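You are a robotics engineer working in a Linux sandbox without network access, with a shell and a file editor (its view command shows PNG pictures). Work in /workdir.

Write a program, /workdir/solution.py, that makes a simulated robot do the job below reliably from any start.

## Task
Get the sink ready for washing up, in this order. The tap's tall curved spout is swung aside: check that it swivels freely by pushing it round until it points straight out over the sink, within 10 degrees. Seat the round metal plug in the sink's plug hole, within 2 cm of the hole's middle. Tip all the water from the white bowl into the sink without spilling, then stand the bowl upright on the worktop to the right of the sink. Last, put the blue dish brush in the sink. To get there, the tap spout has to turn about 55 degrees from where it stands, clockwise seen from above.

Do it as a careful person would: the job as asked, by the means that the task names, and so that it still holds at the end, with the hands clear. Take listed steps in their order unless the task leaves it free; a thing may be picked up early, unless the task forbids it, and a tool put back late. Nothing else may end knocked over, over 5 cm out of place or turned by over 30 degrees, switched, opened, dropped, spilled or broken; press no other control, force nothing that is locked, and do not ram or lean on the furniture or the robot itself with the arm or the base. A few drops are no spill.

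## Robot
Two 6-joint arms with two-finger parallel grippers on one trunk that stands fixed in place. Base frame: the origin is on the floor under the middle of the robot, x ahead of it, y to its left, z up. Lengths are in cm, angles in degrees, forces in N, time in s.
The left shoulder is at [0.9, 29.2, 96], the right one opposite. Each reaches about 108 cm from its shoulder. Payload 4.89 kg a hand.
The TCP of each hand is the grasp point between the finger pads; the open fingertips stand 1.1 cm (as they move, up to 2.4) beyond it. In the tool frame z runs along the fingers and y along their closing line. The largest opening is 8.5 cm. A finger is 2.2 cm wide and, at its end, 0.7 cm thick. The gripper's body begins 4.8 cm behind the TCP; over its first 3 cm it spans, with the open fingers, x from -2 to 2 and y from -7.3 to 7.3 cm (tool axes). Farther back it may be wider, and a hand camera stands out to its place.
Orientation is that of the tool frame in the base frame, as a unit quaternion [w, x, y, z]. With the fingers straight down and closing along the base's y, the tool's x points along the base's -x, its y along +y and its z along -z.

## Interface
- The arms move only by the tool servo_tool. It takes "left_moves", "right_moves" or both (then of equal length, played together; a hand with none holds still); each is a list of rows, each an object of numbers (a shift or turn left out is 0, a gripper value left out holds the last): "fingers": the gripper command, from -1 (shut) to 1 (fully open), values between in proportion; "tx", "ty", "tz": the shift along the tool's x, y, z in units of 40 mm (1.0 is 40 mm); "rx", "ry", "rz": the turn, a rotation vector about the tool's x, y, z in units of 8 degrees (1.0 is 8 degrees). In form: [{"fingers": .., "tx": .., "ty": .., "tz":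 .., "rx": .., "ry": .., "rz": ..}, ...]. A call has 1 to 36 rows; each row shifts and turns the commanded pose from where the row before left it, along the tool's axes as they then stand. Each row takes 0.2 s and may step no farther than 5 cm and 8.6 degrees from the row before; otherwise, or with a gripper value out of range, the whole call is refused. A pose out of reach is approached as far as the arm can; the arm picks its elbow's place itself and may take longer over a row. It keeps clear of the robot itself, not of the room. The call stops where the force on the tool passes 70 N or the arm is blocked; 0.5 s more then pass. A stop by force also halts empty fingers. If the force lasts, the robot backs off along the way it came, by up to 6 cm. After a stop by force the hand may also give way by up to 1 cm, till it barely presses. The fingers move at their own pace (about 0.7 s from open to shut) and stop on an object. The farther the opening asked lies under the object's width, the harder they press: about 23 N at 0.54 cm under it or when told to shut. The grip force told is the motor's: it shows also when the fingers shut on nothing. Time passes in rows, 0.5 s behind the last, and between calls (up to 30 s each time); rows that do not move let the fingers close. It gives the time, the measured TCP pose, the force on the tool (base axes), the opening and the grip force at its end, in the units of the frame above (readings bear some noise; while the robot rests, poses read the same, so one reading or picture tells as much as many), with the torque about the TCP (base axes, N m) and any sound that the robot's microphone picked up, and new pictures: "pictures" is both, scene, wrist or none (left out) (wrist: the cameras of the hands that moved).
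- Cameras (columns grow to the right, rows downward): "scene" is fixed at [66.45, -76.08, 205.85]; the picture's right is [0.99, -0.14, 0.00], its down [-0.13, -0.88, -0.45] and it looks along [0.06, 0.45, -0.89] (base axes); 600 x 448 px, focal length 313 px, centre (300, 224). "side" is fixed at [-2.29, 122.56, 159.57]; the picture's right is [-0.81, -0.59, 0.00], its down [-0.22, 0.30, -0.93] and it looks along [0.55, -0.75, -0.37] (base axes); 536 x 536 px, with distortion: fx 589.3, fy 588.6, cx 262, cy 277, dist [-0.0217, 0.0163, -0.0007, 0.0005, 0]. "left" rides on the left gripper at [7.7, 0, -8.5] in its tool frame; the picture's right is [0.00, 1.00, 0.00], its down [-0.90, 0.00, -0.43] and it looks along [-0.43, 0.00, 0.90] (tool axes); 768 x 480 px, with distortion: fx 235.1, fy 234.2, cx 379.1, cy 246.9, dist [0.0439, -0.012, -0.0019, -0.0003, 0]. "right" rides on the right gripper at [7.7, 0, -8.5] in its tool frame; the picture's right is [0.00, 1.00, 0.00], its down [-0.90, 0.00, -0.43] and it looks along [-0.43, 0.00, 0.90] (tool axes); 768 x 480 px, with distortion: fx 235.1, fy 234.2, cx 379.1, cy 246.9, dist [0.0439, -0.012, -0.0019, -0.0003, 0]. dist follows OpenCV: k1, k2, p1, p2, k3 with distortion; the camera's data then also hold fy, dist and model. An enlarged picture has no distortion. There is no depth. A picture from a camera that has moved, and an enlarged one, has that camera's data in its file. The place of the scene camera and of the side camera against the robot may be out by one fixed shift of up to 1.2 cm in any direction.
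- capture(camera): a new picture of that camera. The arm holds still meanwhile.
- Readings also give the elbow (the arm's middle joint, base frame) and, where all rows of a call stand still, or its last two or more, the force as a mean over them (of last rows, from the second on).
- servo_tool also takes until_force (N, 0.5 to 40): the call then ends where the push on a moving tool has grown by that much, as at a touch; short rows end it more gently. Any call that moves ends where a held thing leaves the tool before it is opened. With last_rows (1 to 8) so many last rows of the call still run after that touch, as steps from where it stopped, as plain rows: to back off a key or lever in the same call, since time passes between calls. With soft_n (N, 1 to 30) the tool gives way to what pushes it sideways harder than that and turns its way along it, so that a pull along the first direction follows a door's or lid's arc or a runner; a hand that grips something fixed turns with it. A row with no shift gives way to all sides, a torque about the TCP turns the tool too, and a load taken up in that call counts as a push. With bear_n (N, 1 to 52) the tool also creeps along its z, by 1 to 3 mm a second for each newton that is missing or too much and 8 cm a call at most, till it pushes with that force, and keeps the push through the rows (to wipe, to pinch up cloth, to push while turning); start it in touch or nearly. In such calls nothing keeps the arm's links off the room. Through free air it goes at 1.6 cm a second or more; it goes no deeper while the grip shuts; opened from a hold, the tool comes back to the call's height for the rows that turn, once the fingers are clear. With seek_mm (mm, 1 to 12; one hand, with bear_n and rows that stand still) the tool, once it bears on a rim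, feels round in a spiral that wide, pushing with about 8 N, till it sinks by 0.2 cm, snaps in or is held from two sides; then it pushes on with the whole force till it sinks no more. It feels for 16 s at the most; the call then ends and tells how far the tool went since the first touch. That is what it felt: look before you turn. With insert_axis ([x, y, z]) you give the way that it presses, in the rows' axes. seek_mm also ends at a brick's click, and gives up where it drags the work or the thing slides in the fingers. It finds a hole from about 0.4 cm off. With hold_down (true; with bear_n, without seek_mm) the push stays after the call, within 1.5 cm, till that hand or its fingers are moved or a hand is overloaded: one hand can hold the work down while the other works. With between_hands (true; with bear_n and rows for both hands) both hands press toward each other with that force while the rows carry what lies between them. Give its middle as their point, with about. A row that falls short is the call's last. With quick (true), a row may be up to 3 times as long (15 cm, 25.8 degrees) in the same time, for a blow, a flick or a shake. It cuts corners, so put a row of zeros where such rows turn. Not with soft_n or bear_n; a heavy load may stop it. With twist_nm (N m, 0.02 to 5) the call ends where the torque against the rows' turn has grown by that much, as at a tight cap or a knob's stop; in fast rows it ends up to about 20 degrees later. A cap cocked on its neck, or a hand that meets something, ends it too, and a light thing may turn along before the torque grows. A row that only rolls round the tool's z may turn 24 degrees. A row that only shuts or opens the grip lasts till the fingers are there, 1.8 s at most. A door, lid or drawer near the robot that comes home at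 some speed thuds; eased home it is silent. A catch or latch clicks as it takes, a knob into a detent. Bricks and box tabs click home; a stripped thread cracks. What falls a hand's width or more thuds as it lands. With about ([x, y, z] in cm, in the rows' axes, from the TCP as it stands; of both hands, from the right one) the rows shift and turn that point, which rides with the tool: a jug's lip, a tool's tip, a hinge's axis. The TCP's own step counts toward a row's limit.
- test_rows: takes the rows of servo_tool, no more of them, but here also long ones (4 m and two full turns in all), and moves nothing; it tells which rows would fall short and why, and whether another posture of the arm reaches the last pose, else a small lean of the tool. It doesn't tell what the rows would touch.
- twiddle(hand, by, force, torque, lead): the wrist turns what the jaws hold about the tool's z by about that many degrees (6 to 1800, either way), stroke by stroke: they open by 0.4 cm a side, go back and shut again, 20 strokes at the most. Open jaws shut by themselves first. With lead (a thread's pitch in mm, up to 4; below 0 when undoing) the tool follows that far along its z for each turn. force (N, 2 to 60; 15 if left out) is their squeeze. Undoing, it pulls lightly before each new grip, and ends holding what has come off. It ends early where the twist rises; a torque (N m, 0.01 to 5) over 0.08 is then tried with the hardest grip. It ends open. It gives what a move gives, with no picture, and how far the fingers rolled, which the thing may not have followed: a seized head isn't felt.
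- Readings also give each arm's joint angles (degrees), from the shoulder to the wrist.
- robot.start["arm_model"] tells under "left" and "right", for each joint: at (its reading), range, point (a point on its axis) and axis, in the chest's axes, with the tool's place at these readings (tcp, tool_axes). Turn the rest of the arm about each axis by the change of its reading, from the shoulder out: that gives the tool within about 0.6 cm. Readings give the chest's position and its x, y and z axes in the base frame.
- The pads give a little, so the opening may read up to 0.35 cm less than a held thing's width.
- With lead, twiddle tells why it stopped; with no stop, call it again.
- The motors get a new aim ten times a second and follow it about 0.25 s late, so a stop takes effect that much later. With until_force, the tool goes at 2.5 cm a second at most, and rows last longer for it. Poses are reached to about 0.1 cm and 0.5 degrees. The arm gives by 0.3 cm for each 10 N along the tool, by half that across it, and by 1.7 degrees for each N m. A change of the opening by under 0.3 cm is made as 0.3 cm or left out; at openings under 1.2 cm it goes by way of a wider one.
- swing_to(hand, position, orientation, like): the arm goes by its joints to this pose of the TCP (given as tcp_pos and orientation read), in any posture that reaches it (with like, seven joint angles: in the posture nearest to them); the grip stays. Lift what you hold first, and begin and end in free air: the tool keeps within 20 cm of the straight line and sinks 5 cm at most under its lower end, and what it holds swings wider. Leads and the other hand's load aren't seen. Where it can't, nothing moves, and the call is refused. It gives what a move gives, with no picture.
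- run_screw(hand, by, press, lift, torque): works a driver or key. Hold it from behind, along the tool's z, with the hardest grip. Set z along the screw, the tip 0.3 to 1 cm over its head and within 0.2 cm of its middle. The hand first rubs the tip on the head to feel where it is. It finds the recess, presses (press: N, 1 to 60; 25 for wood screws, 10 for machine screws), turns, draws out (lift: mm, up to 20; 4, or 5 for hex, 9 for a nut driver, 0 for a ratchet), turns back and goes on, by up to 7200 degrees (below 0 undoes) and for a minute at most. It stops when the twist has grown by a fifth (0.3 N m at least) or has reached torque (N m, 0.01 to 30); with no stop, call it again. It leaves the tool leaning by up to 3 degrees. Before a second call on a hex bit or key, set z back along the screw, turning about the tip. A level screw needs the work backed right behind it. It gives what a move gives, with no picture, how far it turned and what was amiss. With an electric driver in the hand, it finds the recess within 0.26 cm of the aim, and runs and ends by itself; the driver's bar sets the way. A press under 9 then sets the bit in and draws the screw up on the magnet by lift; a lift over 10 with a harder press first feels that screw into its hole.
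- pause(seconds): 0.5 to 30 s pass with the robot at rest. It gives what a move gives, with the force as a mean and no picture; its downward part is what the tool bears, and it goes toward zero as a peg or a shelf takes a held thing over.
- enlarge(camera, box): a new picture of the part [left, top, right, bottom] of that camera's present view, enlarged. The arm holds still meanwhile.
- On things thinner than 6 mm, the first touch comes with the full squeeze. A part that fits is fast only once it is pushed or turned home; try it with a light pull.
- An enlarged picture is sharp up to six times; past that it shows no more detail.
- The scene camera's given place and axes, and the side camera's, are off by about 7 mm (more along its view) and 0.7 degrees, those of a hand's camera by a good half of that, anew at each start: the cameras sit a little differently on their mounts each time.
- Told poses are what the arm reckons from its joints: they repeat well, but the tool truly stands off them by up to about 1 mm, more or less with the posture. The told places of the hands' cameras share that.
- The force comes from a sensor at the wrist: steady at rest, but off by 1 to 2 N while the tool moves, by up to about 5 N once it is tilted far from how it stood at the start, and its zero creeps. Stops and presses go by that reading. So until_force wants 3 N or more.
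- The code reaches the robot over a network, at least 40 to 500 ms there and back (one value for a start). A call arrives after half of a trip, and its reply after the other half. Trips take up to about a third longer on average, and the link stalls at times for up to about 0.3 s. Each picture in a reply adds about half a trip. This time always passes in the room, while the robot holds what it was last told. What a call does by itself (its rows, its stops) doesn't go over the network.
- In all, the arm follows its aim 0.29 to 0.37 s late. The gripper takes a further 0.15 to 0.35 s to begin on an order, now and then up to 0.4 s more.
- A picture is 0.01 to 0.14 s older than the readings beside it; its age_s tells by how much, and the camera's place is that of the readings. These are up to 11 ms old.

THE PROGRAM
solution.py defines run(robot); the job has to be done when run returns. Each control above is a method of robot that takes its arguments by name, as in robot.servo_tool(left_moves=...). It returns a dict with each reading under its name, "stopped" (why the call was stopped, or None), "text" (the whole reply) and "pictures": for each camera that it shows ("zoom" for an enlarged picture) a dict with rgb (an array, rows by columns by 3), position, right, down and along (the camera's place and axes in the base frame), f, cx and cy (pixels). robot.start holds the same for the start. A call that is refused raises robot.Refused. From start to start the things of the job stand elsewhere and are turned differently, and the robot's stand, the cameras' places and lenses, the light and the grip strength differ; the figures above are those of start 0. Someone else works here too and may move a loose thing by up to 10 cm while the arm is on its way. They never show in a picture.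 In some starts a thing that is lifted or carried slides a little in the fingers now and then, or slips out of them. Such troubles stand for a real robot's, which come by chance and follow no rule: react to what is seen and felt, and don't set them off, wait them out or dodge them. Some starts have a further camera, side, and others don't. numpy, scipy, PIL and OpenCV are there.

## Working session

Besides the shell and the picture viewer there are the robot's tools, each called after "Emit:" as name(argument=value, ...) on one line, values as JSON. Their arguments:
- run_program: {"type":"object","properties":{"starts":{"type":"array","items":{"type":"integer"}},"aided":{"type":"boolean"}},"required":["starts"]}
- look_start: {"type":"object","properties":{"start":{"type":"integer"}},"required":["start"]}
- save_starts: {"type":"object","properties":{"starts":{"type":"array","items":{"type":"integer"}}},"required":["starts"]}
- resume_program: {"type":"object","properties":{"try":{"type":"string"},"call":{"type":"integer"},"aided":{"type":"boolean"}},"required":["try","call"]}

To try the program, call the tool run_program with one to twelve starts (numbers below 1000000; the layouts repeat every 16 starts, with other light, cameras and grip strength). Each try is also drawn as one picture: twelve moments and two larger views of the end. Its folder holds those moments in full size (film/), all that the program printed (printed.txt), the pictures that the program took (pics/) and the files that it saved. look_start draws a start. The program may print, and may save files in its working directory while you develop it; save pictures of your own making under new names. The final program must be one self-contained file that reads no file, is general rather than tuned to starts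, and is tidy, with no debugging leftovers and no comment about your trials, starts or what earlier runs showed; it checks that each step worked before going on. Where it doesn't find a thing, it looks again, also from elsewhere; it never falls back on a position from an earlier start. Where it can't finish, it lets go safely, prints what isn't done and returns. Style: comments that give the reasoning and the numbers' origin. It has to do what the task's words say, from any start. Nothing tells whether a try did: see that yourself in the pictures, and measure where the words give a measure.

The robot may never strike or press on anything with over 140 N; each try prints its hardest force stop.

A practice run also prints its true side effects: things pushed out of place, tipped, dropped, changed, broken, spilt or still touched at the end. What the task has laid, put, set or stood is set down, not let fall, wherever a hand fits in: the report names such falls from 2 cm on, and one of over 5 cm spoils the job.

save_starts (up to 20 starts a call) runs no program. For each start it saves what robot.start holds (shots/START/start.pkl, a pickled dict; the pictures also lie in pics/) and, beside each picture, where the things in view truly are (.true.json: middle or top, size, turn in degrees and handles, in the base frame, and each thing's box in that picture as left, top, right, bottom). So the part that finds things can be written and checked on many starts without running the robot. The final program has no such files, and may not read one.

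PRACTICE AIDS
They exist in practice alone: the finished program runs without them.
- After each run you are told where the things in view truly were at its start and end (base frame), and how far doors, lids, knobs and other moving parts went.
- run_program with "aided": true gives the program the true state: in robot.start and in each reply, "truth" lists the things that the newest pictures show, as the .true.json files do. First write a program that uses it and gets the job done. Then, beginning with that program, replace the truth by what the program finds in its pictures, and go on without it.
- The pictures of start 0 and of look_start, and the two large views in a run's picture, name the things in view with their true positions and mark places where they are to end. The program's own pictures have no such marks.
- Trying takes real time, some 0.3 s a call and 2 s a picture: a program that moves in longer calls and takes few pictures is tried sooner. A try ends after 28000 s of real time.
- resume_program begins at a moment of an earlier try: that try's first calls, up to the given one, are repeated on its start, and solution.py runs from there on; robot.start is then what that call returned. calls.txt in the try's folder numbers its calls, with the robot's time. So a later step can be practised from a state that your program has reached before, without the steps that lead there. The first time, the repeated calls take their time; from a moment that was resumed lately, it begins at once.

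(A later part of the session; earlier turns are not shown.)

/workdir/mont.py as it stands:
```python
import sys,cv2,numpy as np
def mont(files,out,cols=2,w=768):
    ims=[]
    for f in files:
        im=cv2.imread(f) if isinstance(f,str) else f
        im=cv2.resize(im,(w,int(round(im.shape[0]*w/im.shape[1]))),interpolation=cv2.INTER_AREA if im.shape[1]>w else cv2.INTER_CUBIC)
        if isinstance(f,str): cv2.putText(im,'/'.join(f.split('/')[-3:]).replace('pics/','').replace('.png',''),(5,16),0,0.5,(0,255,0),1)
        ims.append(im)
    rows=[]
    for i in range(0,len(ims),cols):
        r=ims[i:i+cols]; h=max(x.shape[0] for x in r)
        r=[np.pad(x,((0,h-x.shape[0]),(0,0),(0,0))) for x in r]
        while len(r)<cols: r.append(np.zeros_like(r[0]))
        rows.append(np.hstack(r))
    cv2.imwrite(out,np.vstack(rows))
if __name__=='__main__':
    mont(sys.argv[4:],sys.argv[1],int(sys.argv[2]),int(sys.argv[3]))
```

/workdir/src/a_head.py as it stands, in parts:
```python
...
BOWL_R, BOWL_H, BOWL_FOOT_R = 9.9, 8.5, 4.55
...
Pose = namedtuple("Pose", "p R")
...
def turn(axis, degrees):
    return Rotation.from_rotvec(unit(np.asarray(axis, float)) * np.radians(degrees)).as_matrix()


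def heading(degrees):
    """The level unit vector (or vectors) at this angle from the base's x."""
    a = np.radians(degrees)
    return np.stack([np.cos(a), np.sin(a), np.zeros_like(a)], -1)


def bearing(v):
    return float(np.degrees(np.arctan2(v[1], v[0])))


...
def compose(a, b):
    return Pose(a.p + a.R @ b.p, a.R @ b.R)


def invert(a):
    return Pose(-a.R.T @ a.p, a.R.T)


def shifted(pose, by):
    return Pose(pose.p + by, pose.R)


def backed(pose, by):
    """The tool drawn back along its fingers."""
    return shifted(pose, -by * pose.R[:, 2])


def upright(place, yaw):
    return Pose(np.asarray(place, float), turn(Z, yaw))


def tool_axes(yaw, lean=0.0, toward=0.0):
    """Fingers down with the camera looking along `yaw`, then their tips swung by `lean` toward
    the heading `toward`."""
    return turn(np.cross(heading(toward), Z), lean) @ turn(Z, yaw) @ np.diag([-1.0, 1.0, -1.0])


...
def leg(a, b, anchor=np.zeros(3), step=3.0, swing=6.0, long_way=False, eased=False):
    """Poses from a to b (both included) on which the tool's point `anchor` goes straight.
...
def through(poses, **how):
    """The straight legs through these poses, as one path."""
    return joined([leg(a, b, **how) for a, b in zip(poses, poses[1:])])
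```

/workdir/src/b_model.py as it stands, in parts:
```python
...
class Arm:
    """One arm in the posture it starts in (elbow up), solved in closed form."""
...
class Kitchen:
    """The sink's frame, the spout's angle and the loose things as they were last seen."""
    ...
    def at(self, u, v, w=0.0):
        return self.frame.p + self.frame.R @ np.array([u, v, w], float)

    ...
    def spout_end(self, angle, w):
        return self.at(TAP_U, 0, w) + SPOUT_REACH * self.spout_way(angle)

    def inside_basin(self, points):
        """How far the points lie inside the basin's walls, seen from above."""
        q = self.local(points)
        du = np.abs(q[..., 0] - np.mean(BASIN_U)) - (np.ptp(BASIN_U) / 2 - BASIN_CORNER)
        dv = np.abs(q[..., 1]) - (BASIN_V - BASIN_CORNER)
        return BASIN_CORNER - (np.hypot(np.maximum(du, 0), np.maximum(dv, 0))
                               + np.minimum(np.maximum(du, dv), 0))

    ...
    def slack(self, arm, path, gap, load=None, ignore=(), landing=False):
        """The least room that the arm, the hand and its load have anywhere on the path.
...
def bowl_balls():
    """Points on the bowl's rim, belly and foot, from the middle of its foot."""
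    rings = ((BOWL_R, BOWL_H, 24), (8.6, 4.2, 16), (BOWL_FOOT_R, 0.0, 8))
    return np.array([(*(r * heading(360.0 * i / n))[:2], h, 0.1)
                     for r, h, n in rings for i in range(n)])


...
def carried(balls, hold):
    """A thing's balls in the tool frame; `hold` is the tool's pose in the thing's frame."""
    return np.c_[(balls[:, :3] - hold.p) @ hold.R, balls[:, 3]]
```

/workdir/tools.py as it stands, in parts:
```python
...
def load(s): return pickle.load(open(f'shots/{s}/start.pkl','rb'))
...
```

```bash
cd /workdir; cat > t_plan2.py <<'E'
import sys,time
exec(open('/workdir/src/a_head.py').read()+open('/workdir/src/b_model.py').read())
from tools import *
np.set_printoptions(precision=1,suppress=True,linewidth=150)
d=load(0); L=Arm(d,'left'); Rr=Arm(d,'right')
def bowl_hold(g,side,psi=32,al=37):
    gv=heading(g); a=np.radians(al); z=-np.cos(a)*Z-np.sin(a)*gv; x=side*np.cross(Z,gv); R=np.array([x,np.cross(z,x),z]).T
    return Pose((1.05+8.45*np.cos(np.radians(psi)))*gv+(8.8-8.45*np.sin(np.radians(psi)))*Z-0.5*z,R)
for sx,sy in [(87.3,25),(87.3,15),(92.3,20),(92.3,15)]:
    k=Kitchen(upright([sx,sy,91],0)); k.spout=[-2,4]
    print('=== sink',sx,sy)
    res=[];t=time.time()
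    for side in (1,-1):
     for beta in (90,120,150,180,210,240,270):
      hold=bowl_hold(beta,side); load_=carried(bowl_balls(),hold)
      for dd in range(0,360,30):
        for u in (-11,-7):
          for v in (-10,-5,0,5,10):
            for w0,w1 in ((11,11),(11,6),(11,1),(6,6),(6,1)):
              dv=heading(dd); lip=k.at(u,v,0)
              if min(k.inside_basin(lip),k.inside_basin(lip+5*dv))<8: continue
              ps=[]
              for th in range(0,106,15):
                R=turn(np.cross(Z,dv),th)@turn(Z,dd)
                ps.append(compose(Pose(k.at(u,v,w0+(w1-w0)*th/105)-R@np.array([BOWL_R,0,BOWL_H]),R),hold))
              path=Pose(np.array([p.p for p in ps]),np.array([p.R for p in ps]))
              res.append((float(round(k.slack(L,path,1.7,load_),1)),side,beta,dd,u,v,w0,w1))
    res.sort(reverse=True); print('pour (slack,side,beta,d,u,v,w0,w1)',len(res),time.time()-t)
    seen=set()
    for r in res:
        if r[1:4] in seen: continue
        seen.add(r[1:4]); print('  ',r)
        if len(seen)>9: break
E
python3 t_plan2.py
```

```text
=== sink 87.3 25
pour (slack,side,beta,d,u,v,w0,w1) 5950 8.9259774684906
   (3.7, 1, 180, 270, -11, 0, 11, 1)
   (3.5, -1, 180, 90, -11, 5, 11, 1)
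   (2.8, 1, 240, 210, -7, 10, 11, 1)
   (2.8, -1, 240, 210, -7, 10, 11, 1)
   (2.4, 1, 240, 240, -7, 10, 11, 1)
   (2.4, 1, 210, 300, -11, 10, 11, 6)
   (2.4, 1, 150, 60, -7, -10, 11, 11)
   (2.4, 1, 120, 60, -11, 5, 11, 6)
   (2.4, 1, 120, 30, -11, 0, 11, 1)
   (2.4, 1, 90, 30, -11, 10, 11, 6)
=== sink 87.3 15
pour (slack,side,beta,d,u,v,w0,w1) 5950 9.019129753112793
   (2.8, 1, 240, 210, -7, 10, 11, 1)
   (2.8, -1, 240, 210, -7, 10, 11, 1)
   (2.8, -1, 120, 90, -11, -5, 11, 6)
   (2.4, 1, 240, 240, -7, 10, 11, 1)
   (2.4, 1, 180, 270, -11, 10, 11, 1)
   (2.4, 1, 150, 60, -11, 5, 11, 6)
   (2.4, 1, 120, 30, -11, 10, 11, 1)
   (2.4, 1, 90, 30, -11, 10, 11, 11)
   (2.4, -1, 150, 60, -11, 5, 11, 6)
   (2.4, -1, 120, 30, -11, 10, 11, 1)
=== sink 92.3 20
pour (slack,side,beta,d,u,v,w0,w1) 5950 8.935813188552856
   (2.5, -1, 120, 90, -7, -5, 11, 1)
   (2.4, 1, 240, 240, -7, 10, 11, 1)
   (2.4, 1, 180, 270, -11, 10, 11, 1)
   (2.4, 1, 150, 60, -11, 5, 11, 6)
   (2.4, -1, 210, 240, -7, 10, 11, 1)
   (2.4, -1, 150, 60, -11, 5, 11, 6)
   (1.8, -1, 90, 90, -7, -10, 11, 11)
   (1.5, -1, 150, 90, -11, -10, 11, 11)
   (1.3, 1, 270, 240, -7, 10, 11, 11)
   (1.2, 1, 270, 210, -7, 10, 11, 11)
=== sink 92.3 15
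pour (slack,side,beta,d,u,v,w0,w1) 5950 8.78583574295044
   (2.8, -1, 120, 90, -11, -5, 11, 6)
   (2.4, 1, 240, 240, -7, 10, 11, 1)
   (2.4, 1, 150, 60, -11, 5, 11, 6)
   (2.4, -1, 150, 60, -11, 5, 11, 6)
   (2.0, -1, 210, 240, -7, 10, 11, 6)
   (1.7, -1, 90, 90, -7, -10, 11, 11)
   (1.5, -1, 150, 90, -11, -5, 11, 11)
   (1.4, 1, 210, 270, -11, -5, 11, 1)
   (1.4, -1, 210, 270, -11, -5, 11, 1)
   (1.3, 1, 270, 240, -7, 10, 11, 11)
```

```bash
cd /workdir; cat > exp4.py <<'E'
class Hand:
    def __init__(s,robot,name):
        s.robot=robot; s.name=name; s.last=robot.start; s.aim=s.pose()
    def pose(s):
        w,x,y,z=s.last[s.name+'_orientation']
        return Pose(np.array(s.last[s.name+'_tcp_pos'],float),Rotation.from_quat([x,y,z,w]).as_matrix())
    def send(s,rows,**kw):
        s.last=s.robot.servo_tool(**{s.name+'_moves':rows},**kw)
        if s.last['stopped']: s.aim=s.pose(); print('STOP',s.last['stopped'])
        return s.last['stopped']
    def follow(s,path,**kw):
        for i in range(1,len(path.p),36):
            rows=[]
            for p,R in zip(path.p[i:i+36],path.R[i:i+36]):
                v=np.r_[s.aim.R.T@(p-s.aim.p)/4,Rotation.from_matrix(s.aim.R.T@R).as_rotvec(degrees=True)/8]
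                rows.append(dict(zip(('tx','ty','tz','rx','ry','rz'),map(float,v)))); s.aim=Pose(p,R)
            if s.send(rows,**kw): return True
    def go(s,pose,until=None,**how):
        how.setdefault('eased',True); how.setdefault('step',4.); how.setdefault('swing',8.)
        r=s.follow(leg(s.aim,pose,**how),**({'until_force':until} if until else {})); s.show(); return r
    def grip(s,gap): s.send([dict(fingers=gap/4.26-1)]); s.show()
    def pause(s,t): s.last=s.robot.pause(seconds=t); s.show()
    def show(s):
        l=s.last;h=s.name;P=s.pose()
        extra=[x for x in l['text'].split('\n') if not x.startswith(('t:','left_','right_','chest','truth'))]
        print(f"t={l['t']:.1f} {h} {P.p} e={np.round(P.p-s.aim.p,2)} {np.round(Rotation.from_matrix(P.R@s.aim.R.T).as_rotvec(degrees=True),1)} F={l.get(h+'_mean force',l[h+'_ft_force'])} T={l[h+'_torque']} gap={l[h+'_finger_gap']} gf={l[h+'_gripper_force']}",extra or '')
def tr(robot,name,cam='scene'):
    r=robot.capture(camera=cam)
    for t in r['truth']:
        if t['name']==name:
            print('   TRUTH',{k:v for k,v in t.items() if k not in('box','name','size','axis','moves','pivot','shut_open')}); return t
def bowl_hold(g,side,psi=32,al=37):
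    gv=heading(g); a=np.radians(al); z=-np.cos(a)*Z-np.sin(a)*gv; x=side*np.cross(Z,gv); R=np.array([x,np.cross(z,x),z]).T
    return Pose((1.05+8.45*np.cos(np.radians(psi)))*gv+(8.8-8.45*np.sin(np.radians(psi)))*Z-0.5*z,R)
def run(robot):
    L=Hand(robot,'left'); R=Hand(robot,'right')
    T={t['name']:t for t in robot.start['truth']}
    k=Kitchen(upright(np.array(T['kitchen sink plug hole']['top'])+17*Z,0))
    L.go(Pose(np.array([35,55,125.]),tool_axes(0)))
    # spout
    az=22; Rp=tool_axes(az,75,az)@turn(Z,-90); off=np.array([-2.2,0,1.0])
    P=lambda a: Pose(k.spout_end(a,23.5)-Rp@off,Rp)
    R.grip(0)
    pre=shifted(P(55),3*Rp[:,0])
    R.go(backed(pre,20)); R.go(pre); R.pause(.5)
    robot.capture(camera='right')
    R.go(P(55),step=.5); tr(robot,'tap spout')
    for a0,a1 in ((55,40),(40,20),(20,2),(2,-3)):
        R.follow(through([P(a) for a in np.linspace(a0,a1,int(a0-a1)//2+1)]),until_force=20); R.show(); tr(robot,'tap spout')
    robot.capture(camera='right')
    R.go(shifted(R.aim,3*Rp[:,0])); R.go(backed(R.aim,20)); tr(robot,'tap spout')
    R.go(Pose(np.array([35,-60,125.]),tool_axes(0)))
    # bowl
    c=np.array(T['washing-up bowl']['centre']); c[2]=91
    hold=bowl_hold(180,1); anchor=invert(hold).p
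    G=compose(upright(c,15),hold)
    L.grip(4.5); L.go(backed(G,10)); L.go(G,step=2); L.pause(.5); L.grip(0)
    L.go(shifted(G,3*Z),step=.6); L.pause(.5); tr(robot,'washing-up bowl')
    dv=heading(270)
    def pour(th):
        Rb=turn(np.cross(Z,dv),th)@turn(Z,270)
        return compose(Pose(k.at(-11,5,11.5-6*min(th,105)/105)-Rb@np.array([BOWL_R,0,BOWL_H]),Rb),hold)
    L.go(pour(0),anchor=anchor,step=2,swing=5); L.pause(.5); tr(robot,'washing-up bowl'); robot.capture(camera='left')
    for th in range(0,110,10):
        L.follow(through([pour(a) for a in np.linspace(th,th+10,6)])); L.show(); L.pause(2); tr(robot,'washing-up bowl','side')
        if th%20==0: robot.capture(camera='left')
    L.follow(through([pour(a) for a in np.linspace(110,0,23)])); L.pause(1); tr(robot,'washing-up bowl'); robot.capture(camera='left')
    L.go(shifted(G,3*Z),anchor=anchor,step=2,swing=5); L.pause(.5)
    L.go(shifted(G,-1*Z),step=.3,until=4,eased=False); L.grip(4.5); L.go(backed(G,12)); tr(robot,'washing-up bowl')
    L.grip(8.5); L.go(Pose(k.at(-22,0,32),tool_axes(0))); robot.capture(camera='left')
E
cat src/a_head.py src/b_model.py exp4.py > solution.py
```

```text
(no output)
```

Emit:
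run_program(starts=[1], aided=true)

```text
start 1: the program ran to its end; ended at 180 s after 88 calls; force stops 0; side effects: none; picture: runs/006_start1/film.png
truly, at the start (base frame, cm): tap spout middle [103.3, 13.6, 118.2], turned to 55.0 degrees (shut 0.0, open 60.0); plug middle [73.9, -17.5, 92.3], turned -50.0 degrees; kitchen sink plug hole top [87.3, 20.0, 74.0], turned -90.0 degrees; washing-up bowl middle [89.4, 63.9, 95.2], turned 111.0 degrees; sink bowl middle [84.5, 20.0, 75.2], turned -90.0 degrees; right worktop top [83.8, -47.3, 91.0], turned -90.0 degrees; dish brush middle [69.5, -30.2, 93.0], turned -4.0 degrees; sink bowl inside top [84.3, 20.0, 74.0], turned -90.0 degrees
truly, at the end (base frame, cm): tap spout middle [100.0, 20.4, 118.2], turned to -3.1 degrees (shut 0.0, open 60.0); plug middle [73.9, -17.5, 92.3], turned -50.0 degrees; kitchen sink plug hole top [87.3, 20.0, 74.0], turned -90.0 degrees; washing-up bowl middle [89.5, 63.8, 95.2], turned 111.0 degrees; sink bowl middle [84.5, 20.0, 75.2], turned -90.0 degrees; right worktop top [83.8, -47.3, 91.0], turned -90.0 degrees; dish brush middle [69.5, -30.2, 93.0], turned -4.0 degrees; sink bowl inside top [84.3, 20.0, 74.0], turned -90.0 degrees
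truly, parts that move: tap spout turns from 0 (shut) to 60 (open) degrees: 55 at the start, -3.1 to 55 on the way, -3.1 at the end; tap lever turns from 0 (shut) to 40 (open) degrees: -0 at the start, -0 to -0 on the way, -0 at the end
0.1] gap=1.76 gf=28.8 
   TRUTH {'centre': [76.2, 27.7, 107.4], 'yaw': -1.0, 'tilt': 99, 'foot_top_z': [96.0, 118.8]}
t=138.4 left [ 76.2   22.34 115.02] e=[-0.1   0.09 -0.08] [-0.1 -0.3 -0.6] F=[0.8, -4.2, -5.9] T=[-0.01, 0.07, 0.12] gap=1.67 gf=30.8 ["left joints allow a turn about the tool's z of: [0.0, 0.0]"]
t=141.1 left [ 76.15  22.34 115.03] e=[-0.15  0.09 -0.07] [-0.1 -0.3 -0.6] F=[0.8, -4.04, -5.77] T=[-0.02, 0.08, 0.14] gap=1.67 gf=29.7 
   TRUTH {'centre': [76.2, 25.7, 107.2], 'yaw': -2.0, 'tilt': 107, 'foot_top_z': [95.5, 118.9]}
t=153.8 left [76.33 43.44 98.65] e=[ 0.03  0.02 -0.07] [ 0.2 -0.  -0.1] F=[-1.23, 1.7, -7.18] T=[0.13, -0.07, 0.06] gap=1.73 gf=29.0 
   TRUTH {'centre': [76.2, 35.0, 98.2], 'yaw': 6.0, 'tilt': 3, 'foot_top_z': [93.4, 102.9]}
t=164.9 left [81.1  61.71 98.67] e=[-0.07  0.01 -0.05] [-0.2  0.1 -0.3] F=[-0.5, -1.2, -4.5] T=[-0.02, 0.56, 0.05] gap=1.73 gf=29.1 ["left joints allow a turn about the tool's z of: [250.0, -90.0]"]
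t=166.1 left [81.16 61.64 98.7 ] e=[-0.01 -0.06 -0.02] [-0.2  0.1 -0.3] F=[-0.33, -1.24, -4.4] T=[-0.05, 0.59, 0.04] gap=1.73 gf=28.7 
STOP stopped in row 13 (left hand): the force on the tool changed by as much as was asked; the commanded pose now lies on the row's line, as far along as the tool got
t=169.4 left [81.16 61.68 95.93] e=[0. 0. 0.] [0. 0. 0.] F=[-0.1, -0.9, -0.9] T=[0.01, 0.41, 0.03] gap=1.73 gf=29.0 ["left joints allow a turn about the tool's z of: [250.0, -90.0]", "stopped in row 13 (left hand): the force on the tool changed by as much as was asked; the commanded pose now lies on the row's line, as far along as the tool got"]
t=170.8 left [81.23 61.68 95.93] e=[0.07 0.   0.  ] [0. 0. 0.] F=[-0.51, -1.05, 0.78] T=[0.09, 0.04, 0.03] gap=4.51 gf=0.1 ["left joints allow a turn about the tool's z of: [250.0, -90.0]"]
t=172.6 left [ 74.27  59.71 105.3 ] e=[ 0.07 -0.12 -0.01] [-0.2  0.2  0.4] F=[-0.8, -0.7, 0.9] T=[0.06, 0.04, 0.0] gap=4.51 gf=0.0 ["left joints allow a turn about the tool's z of: [250.0, -90.0]"]
   TRUTH {'centre': [89.5, 63.8, 95.2], 'yaw': 111.0, 'tilt': 0, 'foot_top_z': [91.0, 99.5]}
t=174.7 left [ 74.26  59.73 105.31] e=[ 0.06 -0.1   0.  ] [0.3 0.3 0.4] F=[-0.2, -0.68, 1.28] T=[0.04, 0.17, 0.03] gap=8.53 gf=0.2 ["left joints allow a turn about the tool's z of: [250.0, -90.0]"]
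t=179.9 left [ 65.66  19.84 122.89] e=[ 0.36 -0.16 -0.11] [0.2 0.1 0.5] F=[-0.3, 0.2, -0.7] T=[-0.03, -0.05, 0.0] gap=8.53 gf=0.1 ["left joints allow a turn about the tool's z of: [180.0, -160.0]"]
```

```bash
cd /workdir; D=$(ls -d runs/* | tail -1); cat $D/printed.txt | cut -c1-190; ls $D/pics | grep png | tr '\n' ' '
```

```text
t=3.8 left [ 35.04  55.02 124.98] e=[ 0.04  0.02 -0.02] [-0.1  0.  -0.1] F=[0.0, -0.6, -0.6] T=[0.08, 0.0, 0.02] gap=8.53 gf=0.0 ["left joints allow a turn about the tool's z of: [120.0, -22
t=5.8 right [ 35.85 -14.76 128.92] e=[0. 0. 0.] [0. 0. 0.] F=[-0.11, 0.05, -0.02] T=[-0.01, 0.01, 0.0] gap=0.0 gf=20.6 ["right joints allow a turn about the tool's z of: [150.0, -190.0]"]
t=11.8 right [ 79.97  -7.99 119.99] e=[-0.07 -0.01  0.05] [ 0.  -0.1 -0.1] F=[2.0, 6.5, 0.3] T=[-0.31, 0.13, -0.73] gap=0.0 gf=21.4 ["right joints allow a turn about the tool's z of: [260.0,
t=14.2 right [ 97.88  -0.69 114.8 ] e=[-0.07  0.06  0.04] [ 0.1  0.1 -0.1] F=[2.3, 6.1, 1.1] T=[-0.33, 0.23, -0.67] gap=0.0 gf=20.9 ["right joints allow a turn about the tool's z of: [260.0,
t=15.4 right [ 97.89  -0.71 114.76] e=[-0.06  0.04  0.  ] [ 0.1  0.1 -0.1] F=[2.42, 6.16, 0.9] T=[-0.33, 0.24, -0.67] gap=0.0 gf=21.7 
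t=18.6 right [ 96.8    2.   114.77] e=[-0.03 -0.03  0.01] [ 0.1  0.1 -0.1] F=[2.5, 6.1, 0.8] T=[-0.31, 0.21, -0.65] gap=0.0 gf=20.7 ["right joints allow a turn about the tool's z of: [260.0,
   TRUTH {'centre': [103.3, 13.6, 118.2], 'handles': [[96.9, 4.4, 114.6]], 'now': 55.0}
t=22.9 right [ 93.17   5.33 114.79] e=[-0.   -0.06  0.03] [ 0.  -0.1 -0.1] F=[2.3, 5.5, 0.7] T=[-0.3, 0.18, -0.68] gap=0.0 gf=21.1 ["right joints allow a turn about the tool's z of: [260.0, 
   TRUTH {'centre': [101.8, 14.9, 118.2], 'handles': [[93.3, 7.7, 114.6]], 'now': 40.1}
t=28.5 right [ 89.81  11.05 114.77] e=[-0.06 -0.05  0.01] [ 0.1  0.1 -0.1] F=[2.4, 6.0, 0.5] T=[-0.3, 0.15, -0.69] gap=0.0 gf=20.7 ["right joints allow a turn about the tool's z of: [260.0, 
   TRUTH {'centre': [100.5, 17.3, 118.2], 'handles': [[90.0, 13.4, 114.6]], 'now': 20.1}
t=33.6 right [ 88.73  16.9  114.82] e=[-0.01 -0.04  0.06] [ 0.   0.  -0.2] F=[2.3, 5.5, 1.1] T=[-0.32, 0.19, -0.69] gap=0.0 gf=20.8 ["right joints allow a turn about the tool's z of: [260.0,
   TRUTH {'centre': [100.0, 19.7, 118.2], 'handles': [[88.8, 19.3, 114.6]], 'now': 2.0}
t=35.6 right [ 88.72  18.59 114.77] e=[-0.03 -0.    0.01] [ 0.1  0.1 -0.1] F=[2.5, 5.6, 0.6] T=[-0.3, 0.16, -0.62] gap=0.0 gf=21.6 ["right joints allow a turn about the tool's z of: [260.0, 
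   TRUTH {'centre': [100.0, 20.4, 118.2], 'handles': [[88.8, 21.0, 114.6]], 'now': -3.1}
t=37.5 right [ 89.84  15.79 114.82] e=[-0.04 -0.02  0.06] [ 0.3 -0.  -0.1] F=[2.5, 6.5, 0.8] T=[-0.33, 0.2, -0.72] gap=0.0 gf=20.5 ["right joints allow a turn about the tool's z of: [260.0, 
t=39.9 right [ 71.89   8.53 120.  ] e=[-0.08 -0.04  0.06] [ 0.3 -0.  -0.1] F=[2.5, 6.3, 0.1] T=[-0.28, 0.13, -0.69] gap=0.0 gf=21.3 ["right joints allow a turn about the tool's z of: [260.0,
   TRUTH {'centre': [100.0, 20.4, 118.2], 'handles': [[88.8, 21.0, 114.6]], 'now': -3.1}
t=47.2 right [ 34.96 -59.99 125.  ] e=[-0.04  0.01  0.  ] [ 0.1 -0.1  0.3] F=[0.0, 0.4, -0.2] T=[-0.06, 0.0, -0.01] gap=0.0 gf=21.0 ["right joints allow a turn about the tool's z of: [230.0,
t=48.9 left [ 35.05  55.   124.99] e=[ 0.05  0.   -0.01] [0. 0. 0.] F=[0.25, -0.22, -0.66] T=[0.01, 0.05, -0.01] gap=4.51 gf=0.2 ["left joints allow a turn about the tool's z of: [120.0, -22
t=54.1 left [ 75.4   60.13 103.71] e=[ 0.04 -0.01  0.  ] [-0.1 -0.  -0.1] F=[-0.5, -1.3, 2.1] T=[0.09, 0.16, 0.07] gap=4.51 gf=0.0 ["left joints allow a turn about the tool's z of: [250.0, -
t=56.5 left [81.15 61.73 95.77] e=[-0.02  0.03  0.05] [-0.1 -0.  -0.1] F=[-1.0, -1.3, 1.1] T=[0.12, 0.0, 0.04] gap=4.51 gf=0.0 ["left joints allow a turn about the tool's z of: [250.0, -90.0
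t=57.7 left [81.14 61.74 95.77] e=[-0.03  0.04  0.05] [-0.1 -0.  -0.1] F=[-1.01, -1.35, 1.12] T=[0.13, -0.01, 0.06] gap=4.51 gf=0.1 
t=59.3 left [81.2  61.74 95.9 ] e=[0.03 0.04 0.18] [-0.1  0.4 -0.1] F=[0.96, -0.74, 2.83] T=[0.06, 0.35, 0.05] gap=1.76 gf=28.9 ["left joints allow a turn about the tool's z of: [250.0, -90.
t=62.6 left [81.21 61.7  98.77] e=[0.04 0.   0.05] [-0.  -0.  -0.3] F=[-0.2, -1.1, -10.6] T=[-0.14, 1.05, 0.05] gap=1.84 gf=28.2 ["left joints allow a turn about the tool's z of: [250.0, -90
t=63.8 left [81.21 61.7  98.77] e=[0.04 0.   0.05] [-0.  -0.  -0.3] F=[-0.31, -1.13, -10.53] T=[-0.12, 1.04, 0.07] gap=1.84 gf=28.2 
   TRUTH {'centre': [89.2, 63.8, 97.7], 'yaw': 111.0, 'tilt': 1, 'foot_top_z': [93.2, 102.2]}
t=74.7 left [76.3  43.45 98.72] e=[ 0.    0.03 -0.  ] [0.  0.1 0.1] F=[-0.4, 0.8, -12.9] T=[0.71, 0.03, 0.0] gap=1.89 gf=27.9 ["left joints allow a turn about the tool's z of: [140.0, -200.0
t=75.9 left [76.29 43.45 98.71] e=[-0.01  0.03 -0.01] [0.  0.1 0.1] F=[-0.42, 0.87, -12.91] T=[0.74, 0.02, 0.01] gap=1.89 gf=29.1 
   TRUTH {'centre': [76.3, 35.2, 97.6], 'yaw': 7.0, 'tilt': 1, 'foot_top_z': [93.1, 102.1]}
t=79.2 left [ 76.31  43.82 101.47] e=[0.01 0.03 0.06] [ 0.1  0.1 -0.2] F=[-1.1, 0.7, -12.8] T=[0.78, -0.1, 0.04] gap=1.89 gf=28.5 ["left joints allow a turn about the tool's z of: [150.0, -1
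t=81.9 left [ 76.32  43.81 101.49] e=[0.02 0.02 0.08] [ 0.1  0.1 -0.2] F=[-1.09, 0.45, -12.86] T=[0.82, -0.11, 0.06] gap=1.89 gf=27.9 
   TRUTH {'centre': [76.3, 35.9, 98.9], 'yaw': 6.0, 'tilt': 12, 'foot_top_z': [92.6, 105.3]}
t=85.2 left [ 76.25  43.61 104.17] e=[-0.05  0.01  0.06] [ 0.1  0.1 -0. ] F=[-0.1, 1.0, -12.7] T=[0.75, -0.02, 0.02] gap=1.89 gf=28.6 ["left joints allow a turn about the tool's z of: [150.0
t=87.9 left [ 76.27  43.61 104.14] e=[-0.03  0.01  0.03] [ 0.1  0.1 -0. ] F=[-0.61, 0.69, -12.69] T=[0.79, -0.09, 0.02] gap=1.89 gf=28.2 
   TRUTH {'centre': [76.2, 36.2, 100.3], 'yaw': 6.0, 'tilt': 21, 'foot_top_z': [92.3, 108.2]}
t=90.8 left [ 76.3   42.86 106.85] e=[0.   0.02 0.13] [-0.2  0.   0.2] F=[0.3, 0.5, -11.6] T=[0.75, 0.05, -0.01] gap=1.89 gf=29.2 ["left joints allow a turn about the tool's z of: [160.0, -1
t=93.5 left [ 76.3   42.85 106.87] e=[0.   0.01 0.15] [-0.3  0.   0.2] F=[-0.52, 0.39, -10.55] T=[0.64, -0.08, 0.02] gap=1.89 gf=28.5 
   TRUTH {'centre': [76.3, 36.2, 101.8], 'yaw': 6.0, 'tilt': 31, 'foot_top_z': [92.5, 111.1]}
t=96.8 left [ 76.3   41.57 109.2 ] e=[0.   0.03 0.04] [-0.3  0.  -0.2] F=[0.1, 0.3, -8.1] T=[0.51, 0.09, 0.01] gap=1.84 gf=28.1 ["left joints allow a turn about the tool's z of: [160.0, -180
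t=99.5 left [ 76.22  41.5  109.26] e=[-0.08 -0.04  0.1 ] [-0.4  0.1 -0.2] F=[-0.1, -0.29, -7.96] T=[0.52, -0.02, 0.0] gap=1.84 gf=28.3 
   TRUTH {'centre': [76.2, 35.9, 103.1], 'yaw': 5.0, 'tilt': 41, 'foot_top_z': [92.8, 113.5]}
t=102.5 left [ 76.24  39.7  111.32] e=[-0.06 -0.03 -0.  ] [-0.4  0.1 -0.2] F=[0.4, -0.8, -7.1] T=[0.45, 0.04, 0.02] gap=1.84 gf=28.1 ["left joints allow a turn about the tool's z of: [170.0,
t=105.2 left [ 76.27  39.73 111.34] e=[-0.03 -0.    0.02] [ 0.2  0.1 -0.2] F=[0.44, -0.7, -6.72] T=[0.41, 0.06, 0.02] gap=1.84 gf=28.4 
   TRUTH {'centre': [76.2, 35.3, 104.3], 'yaw': 4.0, 'tilt': 51, 'foot_top_z': [93.1, 115.5]}
t=109.3 left [ 76.23  37.57 113.11] e=[-0.07  0.09 -0.02] [-0.  -0.2 -0.2] F=[0.5, -1.8, -5.7] T=[0.41, 0.09, 0.05] gap=1.84 gf=28.3 ["left joints allow a turn about the tool's z of: [170.0,
t=112.0 left [ 76.27  37.53 113.12] e=[-0.03  0.05 -0.01] [-0.  -0.2 -0.2] F=[0.24, -1.74, -5.63] T=[0.42, 0.02, 0.04] gap=1.84 gf=28.4 
   TRUTH {'centre': [76.2, 34.3, 105.4], 'yaw': 3.0, 'tilt': 61, 'foot_top_z': [93.8, 117.1]}
t=114.9 left [ 76.26  34.82 114.46] e=[-0.04 -0.03 -0.05] [-0.   0.  -0.1] F=[-0.1, -1.8, -6.1] T=[0.35, -0.01, 0.02] gap=1.84 gf=28.3 ["left joints allow a turn about the tool's z of: [180.
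t=117.6 left [ 76.27  34.88 114.49] e=[-0.03  0.03 -0.02] [-0.   0.  -0.1] F=[0.27, -1.57, -6.06] T=[0.31, 0.06, 0.03] gap=1.84 gf=28.5 
   TRUTH {'centre': [76.2, 33.1, 106.4], 'yaw': 2.0, 'tilt': 71, 'foot_top_z': [94.7, 118.0]}
t=120.9 left [ 76.29  31.98 115.36] e=[-0.01  0.06 -0.05] [-0.2  0.2 -0.2] F=[0.1, -2.1, -6.3] T=[0.27, 0.02, 0.0] gap=1.84 gf=28.9 ["left joints allow a turn about the tool's z of: [190.0, 
t=123.6 left [ 76.28  31.97 115.35] e=[-0.02  0.05 -0.06] [-0.2  0.2 -0.2] F=[0.41, -2.12, -6.24] T=[0.3, 0.04, 0.04] gap=1.84 gf=28.0 
   TRUTH {'centre': [76.2, 31.6, 107.0], 'yaw': 1.0, 'tilt': 81, 'foot_top_z': [95.6, 118.5]}
t=126.5 left [ 76.26  28.77 115.77] e=[-0.04 -0.01 -0.  ] [-0.  -0.2 -0.2] F=[0.4, -4.0, -5.8] T=[0.28, 0.04, 0.06] gap=1.84 gf=28.5 ["left joints allow a turn about the tool's z of: [200.0,
t=129.2 left [ 76.28  28.81 115.73] e=[-0.02  0.03 -0.04] [-0.  -0.1 -0.1] F=[0.57, -3.69, -6.03] T=[0.3, 0.03, 0.07] gap=1.81 gf=28.8 
   TRUTH {'centre': [76.3, 29.7, 107.4], 'yaw': 0.0, 'tilt': 90, 'foot_top_z': [96.5, 118.4]}
t=132.7 left [ 76.28  25.52 115.54] e=[-0.02 -0.   -0.04] [-0.1  0.1 -0.2] F=[0.4, -3.0, -6.3] T=[0.16, 0.06, 0.08] gap=1.76 gf=28.8 ["left joints allow a turn about the tool's z of: [210.0,
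t=135.4 left [ 76.28  25.5  115.57] e=[-0.02 -0.02 -0.01] [-0.1  0.1 -0.2] F=[0.36, -3.17, -6.24] T=[0.18, 0.07, 0.1] gap=1.76 gf=28.8 
   TRUTH {'centre': [76.2, 27.7, 107.4], 'yaw': -1.0, 'tilt': 99, 'foot_top_z': [96.0, 118.8]}
t=138.4 left [ 76.2   22.34 115.02] e=[-0.1   0.09 -0.08] [-0.1 -0.3 -0.6] F=[0.8, -4.2, -5.9] T=[-0.01, 0.07, 0.12] gap=1.67 gf=30.8 ["left joints allow a turn about the tool's z of: [0.0, 
t=141.1 left [ 76.15  22.34 115.03] e=[-0.15  0.09 -0.07] [-0.1 -0.3 -0.6] F=[0.8, -4.04, -5.77] T=[-0.02, 0.08, 0.14] gap=1.67 gf=29.7 
   TRUTH {'centre': [76.2, 25.7, 107.2], 'yaw': -2.0, 'tilt': 107, 'foot_top_z': [95.5, 118.9]}
t=153.8 left [76.33 43.44 98.65] e=[ 0.03  0.02 -0.07] [ 0.2 -0.  -0.1] F=[-1.23, 1.7, -7.18] T=[0.13, -0.07, 0.06] gap=1.73 gf=29.0 
   TRUTH {'centre': [76.2, 35.0, 98.2], 'yaw': 6.0, 'tilt': 3, 'foot_top_z': [93.4, 102.9]}
t=164.9 left [81.1  61.71 98.67] e=[-0.07  0.01 -0.05] [-0.2  0.1 -0.3] F=[-0.5, -1.2, -4.5] T=[-0.02, 0.56, 0.05] gap=1.73 gf=29.1 ["left joints allow a turn about the tool's z of: [250.0, 
t=166.1 left [81.16 61.64 98.7 ] e=[-0.01 -0.06 -0.02] [-0.2  0.1 -0.3] F=[-0.33, -1.24, -4.4] T=[-0.05, 0.59, 0.04] gap=1.73 gf=28.7 
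STOP stopped in row 13 (left hand): the force on the tool changed by as much as was asked; the commanded pose now lies on the row's line, as far along as the tool got
t=169.4 left [81.16 61.68 95.93] e=[0. 0. 0.] [0. 0. 0.] F=[-0.1, -0.9, -0.9] T=[0.01, 0.41, 0.03] gap=1.73 gf=29.0 ["left joints allow a turn about the tool's z of: [250.0, -90.0]", "stoppe
t=170.8 left [81.23 61.68 95.93] e=[0.07 0.   0.  ] [0. 0. 0.] F=[-0.51, -1.05, 0.78] T=[0.09, 0.04, 0.03] gap=4.51 gf=0.1 ["left joints allow a turn about the tool's z of: [250.0, -90.0]"]
t=172.6 left [ 74.27  59.71 105.3 ] e=[ 0.07 -0.12 -0.01] [-0.2  0.2  0.4] F=[-0.8, -0.7, 0.9] T=[0.06, 0.04, 0.0] gap=4.51 gf=0.0 ["left joints allow a turn about the tool's z of: [250.0, -
   TRUTH {'centre': [89.5, 63.8, 95.2], 'yaw': 111.0, 'tilt': 0, 'foot_top_z': [91.0, 99.5]}
t=174.7 left [ 74.26  59.73 105.31] e=[ 0.06 -0.1   0.  ] [0.3 0.3 0.4] F=[-0.2, -0.68, 1.28] T=[0.04, 0.17, 0.03] gap=8.53 gf=0.2 ["left joints allow a turn about the tool's z of: [250.0, -
t=179.9 left [ 65.66  19.84 122.89] e=[ 0.36 -0.16 -0.11] [0.2 0.1 0.5] F=[-0.3, 0.2, -0.7] T=[-0.03, -0.05, 0.0] gap=8.53 gf=0.1 ["left joints allow a turn about the tool's z of: [180.0, -1
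000_left.png 000_right.png 000_scene.png 000_side.png 008_right.png 011_scene.png 013_scene.png 016_scene.png 018_scene.png 020_scene.png 021_right.png 024_scene.png 036_scene.png 041_scene.png 042_left.png 046_side.png 047_left.png 051_side.png 055_side.png 056_left.png 060_side.png 064_side.png 065_left.png 069_side.png 072_side.png 073_left.png 077_side.png 081_side.png 082_left.png 086_side.png 089_side.png 090_left.png 095_scene.png 096_left.png 105_scene.png 108_left.png 
```

```bash
cd /workdir; P=runs/006_start1/pics; python3 mont.py my/a.png 3 560 $P/008_right.png $P/021_right.png $P/042_left.png $P/056_left.png $P/065_left.png $P/073_left.png $P/082_left.png $P/096_left.png $P/108_left.png; python3 mont.py my/b.png 4 420 $P/055_side.png $P/060_side.png $P/069_side.png $P/081_side.png
```

```text
(no output)
```

View /workdir/my/a.png

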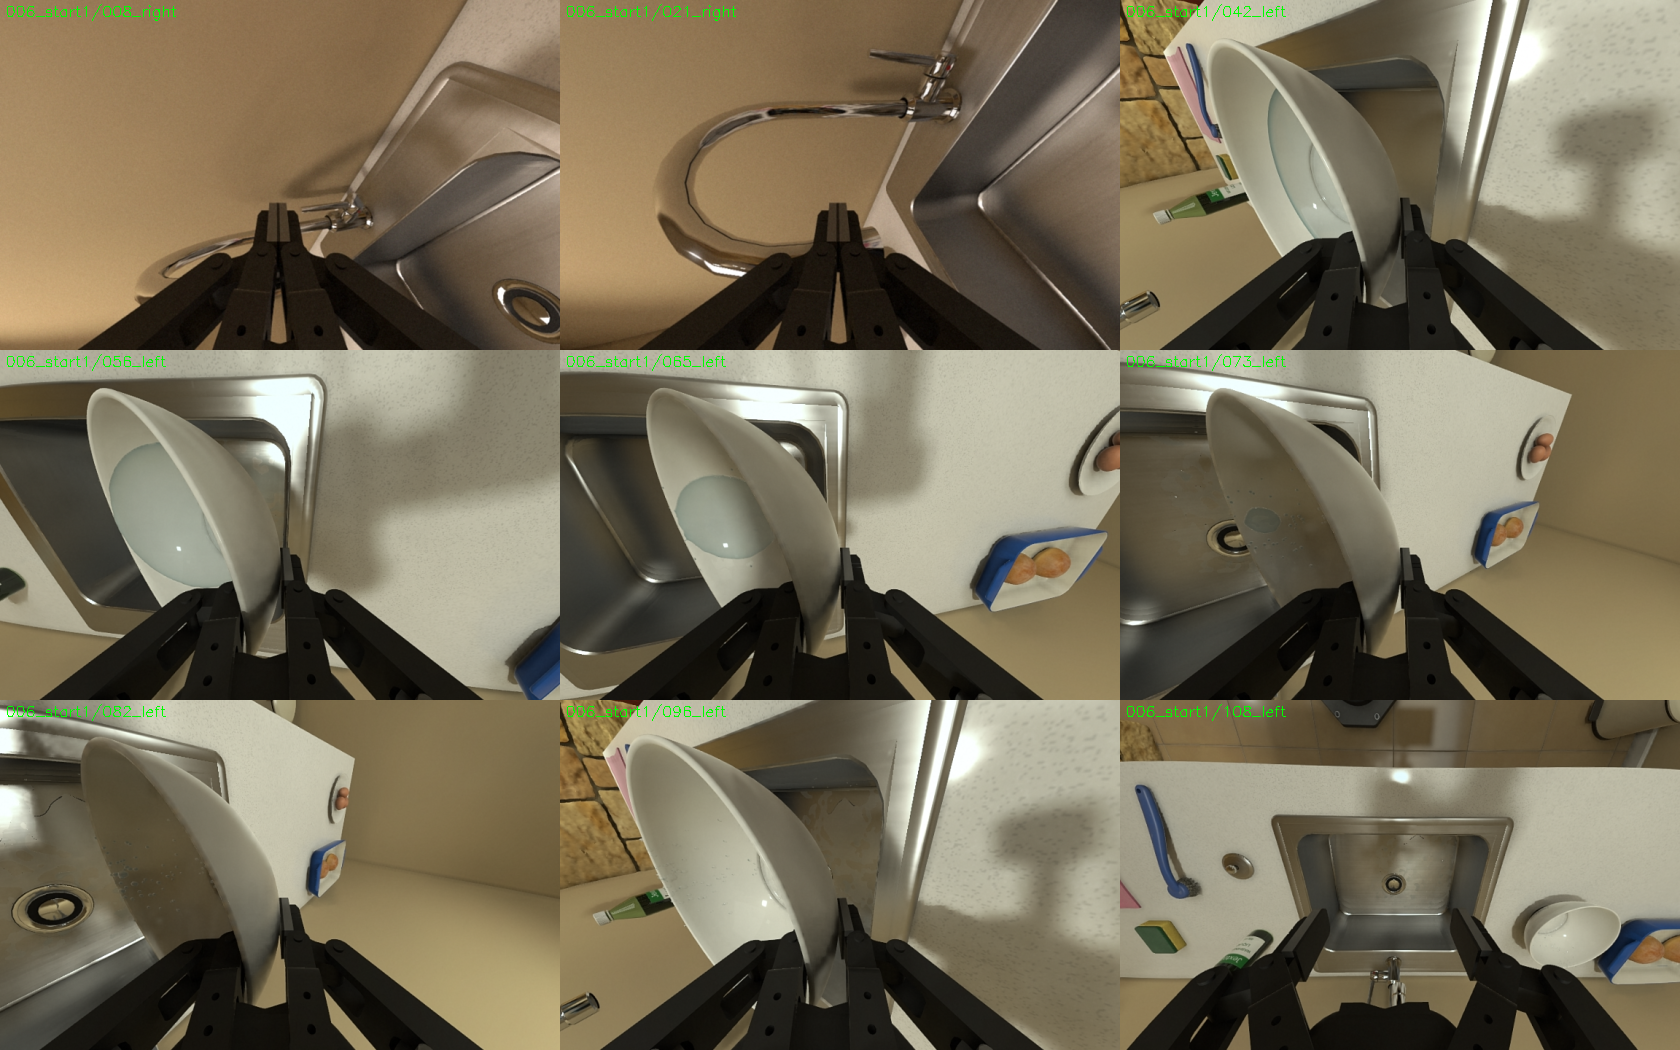

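View /workdir/my/b.png

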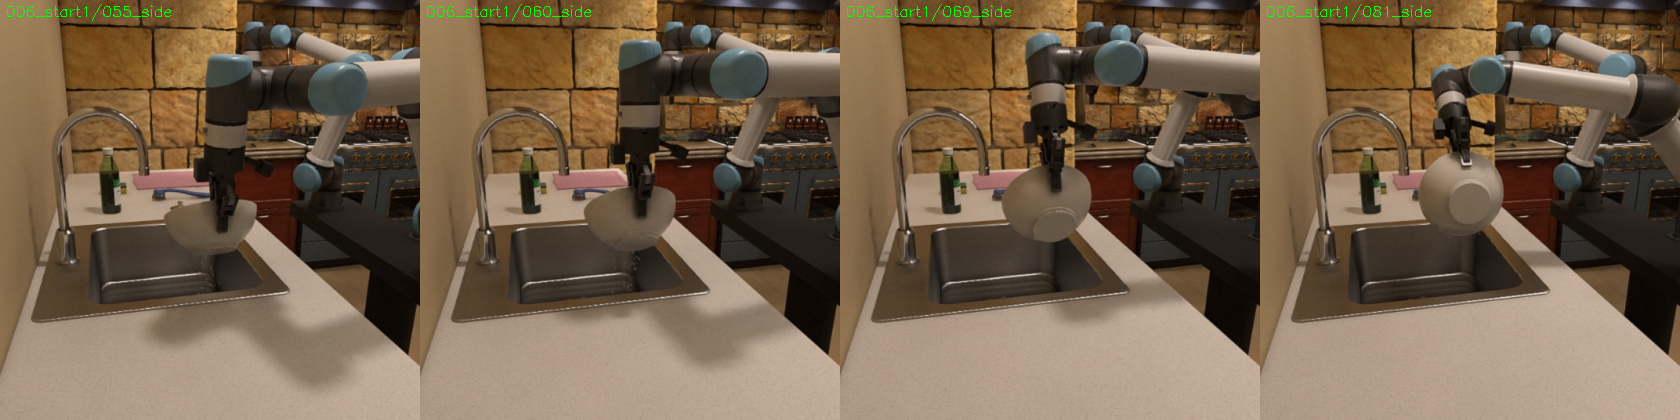

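```bash
cd /workdir; python3 - <<'E'
src=open('exp4.py').read()
open('exphand.py','w').write(src[:src.index('def run(robot)')].replace("; s.show(); return r","; return r").replace("s.send([dict(fingers=gap/4.26-1)]); s.show()","s.send([dict(fingers=gap/4.26-1)])"))
E
cat > exp5.py <<'E'
import pickle
def proj(pic,P):
    d=np.asarray(P,float)-pic['position']
    z=d@pic['along']; x=d@pic['right']/z; y=d@pic['down']/z
    k1,k2,p1,p2,k3=pic['dist']; r2=x*x+y*y; g=1+k1*r2+k2*r2*r2+k3*r2**3
    return np.array([pic['f']*x*g+pic['cx'],pic['fy']*y*g+pic['cy']])
def run(robot):
    L=Hand(robot,'left'); R=Hand(robot,'right')
    T={t['name']:t for t in robot.start['truth']}
    k=Kitchen(upright(np.array(T['kitchen sink plug hole']['top'])+17*Z,0))
    out={'truth':T}
    def shot(H,name,zooms=()):
        r=robot.capture(camera=H.name); p=r['pictures'][H.name]; p=dict(p); p['pose']=tuple(H.pose()); p['gap']=H.last[H.name+'_finger_gap']; p['truth']=r.get('truth'); out[name]=p
        for zn,c,h in zooms:
            u=proj(p,c) if len(c)==3 else c
            box=[int(max(0,u[0]-h*1.6)),int(max(0,u[1]-h)),int(min(768,u[0]+h*1.6)),int(min(480,u[1]+h))]
            r=robot.enlarge(camera=H.name,box=box); z=dict(r['pictures']['zoom']); z['pose']=p['pose']; z['gap']=p['gap']; z['truth']=r.get('truth'); out[zn]=z
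    R.go(Pose(np.array([35,-55,128.]),tool_axes(0)))
    L.go(Pose(np.array([62,20,128.]),tool_axes(0,8,0))); shot(L,'sink',[('drain',k.at(0,0,-17),40)])
    for i,(v,az) in enumerate(((26,-38),(-4,0))):
        L.go(Pose(k.at(-16,v,31),tool_axes(az,70,az))); shot(L,f'spout{i}')
    L.go(Pose(k.at(-27,45,37),tool_axes(0,10,0))); shot(L,'leftside',[('lfingers',(379,305),65)])
    c=np.array([t for t in out['leftside']['truth'] if t['name']=='washing-up bowl'][0]['centre']); c[2]=91
    G=compose(upright(c,bearing(c-np.array([6,42,0]))),bowl_hold(180,1))
    L.go(backed(G,12)); shot(L,'bowl')
    L.go(Pose(np.array([35,55,128.]),tool_axes(0)))
    R.go(Pose(k.at(-27,-50,39),tool_axes(0,12,0))); shot(R,'rightside',[('rfingers',(379,305),65)])
    T={t['name']:t for t in out['rightside']['truth']}; T={**out['truth'],**T}
    p=np.array(T['plug']['centre']); p[2]=93.15; az=bearing(p-np.array([6,-42,0]))-9
    Rp=tool_axes(az,18,az); R.go(backed(Pose(p,Rp),11.5)); shot(R,'plug',[('plugz',p-1.8*Z,70)])
    b=np.array(T['dish brush']['centre']); yaw=T['dish brush']['yaw']; yaw=(yaw+90)%180-90
    R.go(Pose(b+14*Z-3*heading(T['dish brush']['yaw']),tool_axes(yaw))); shot(R,'brush')
    pickle.dump(out,open('shots.pkl','wb'))
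E
cat src/a_head.py src/b_model.py exphand.py exp5.py > solution.py
```

```text
(no output)
```

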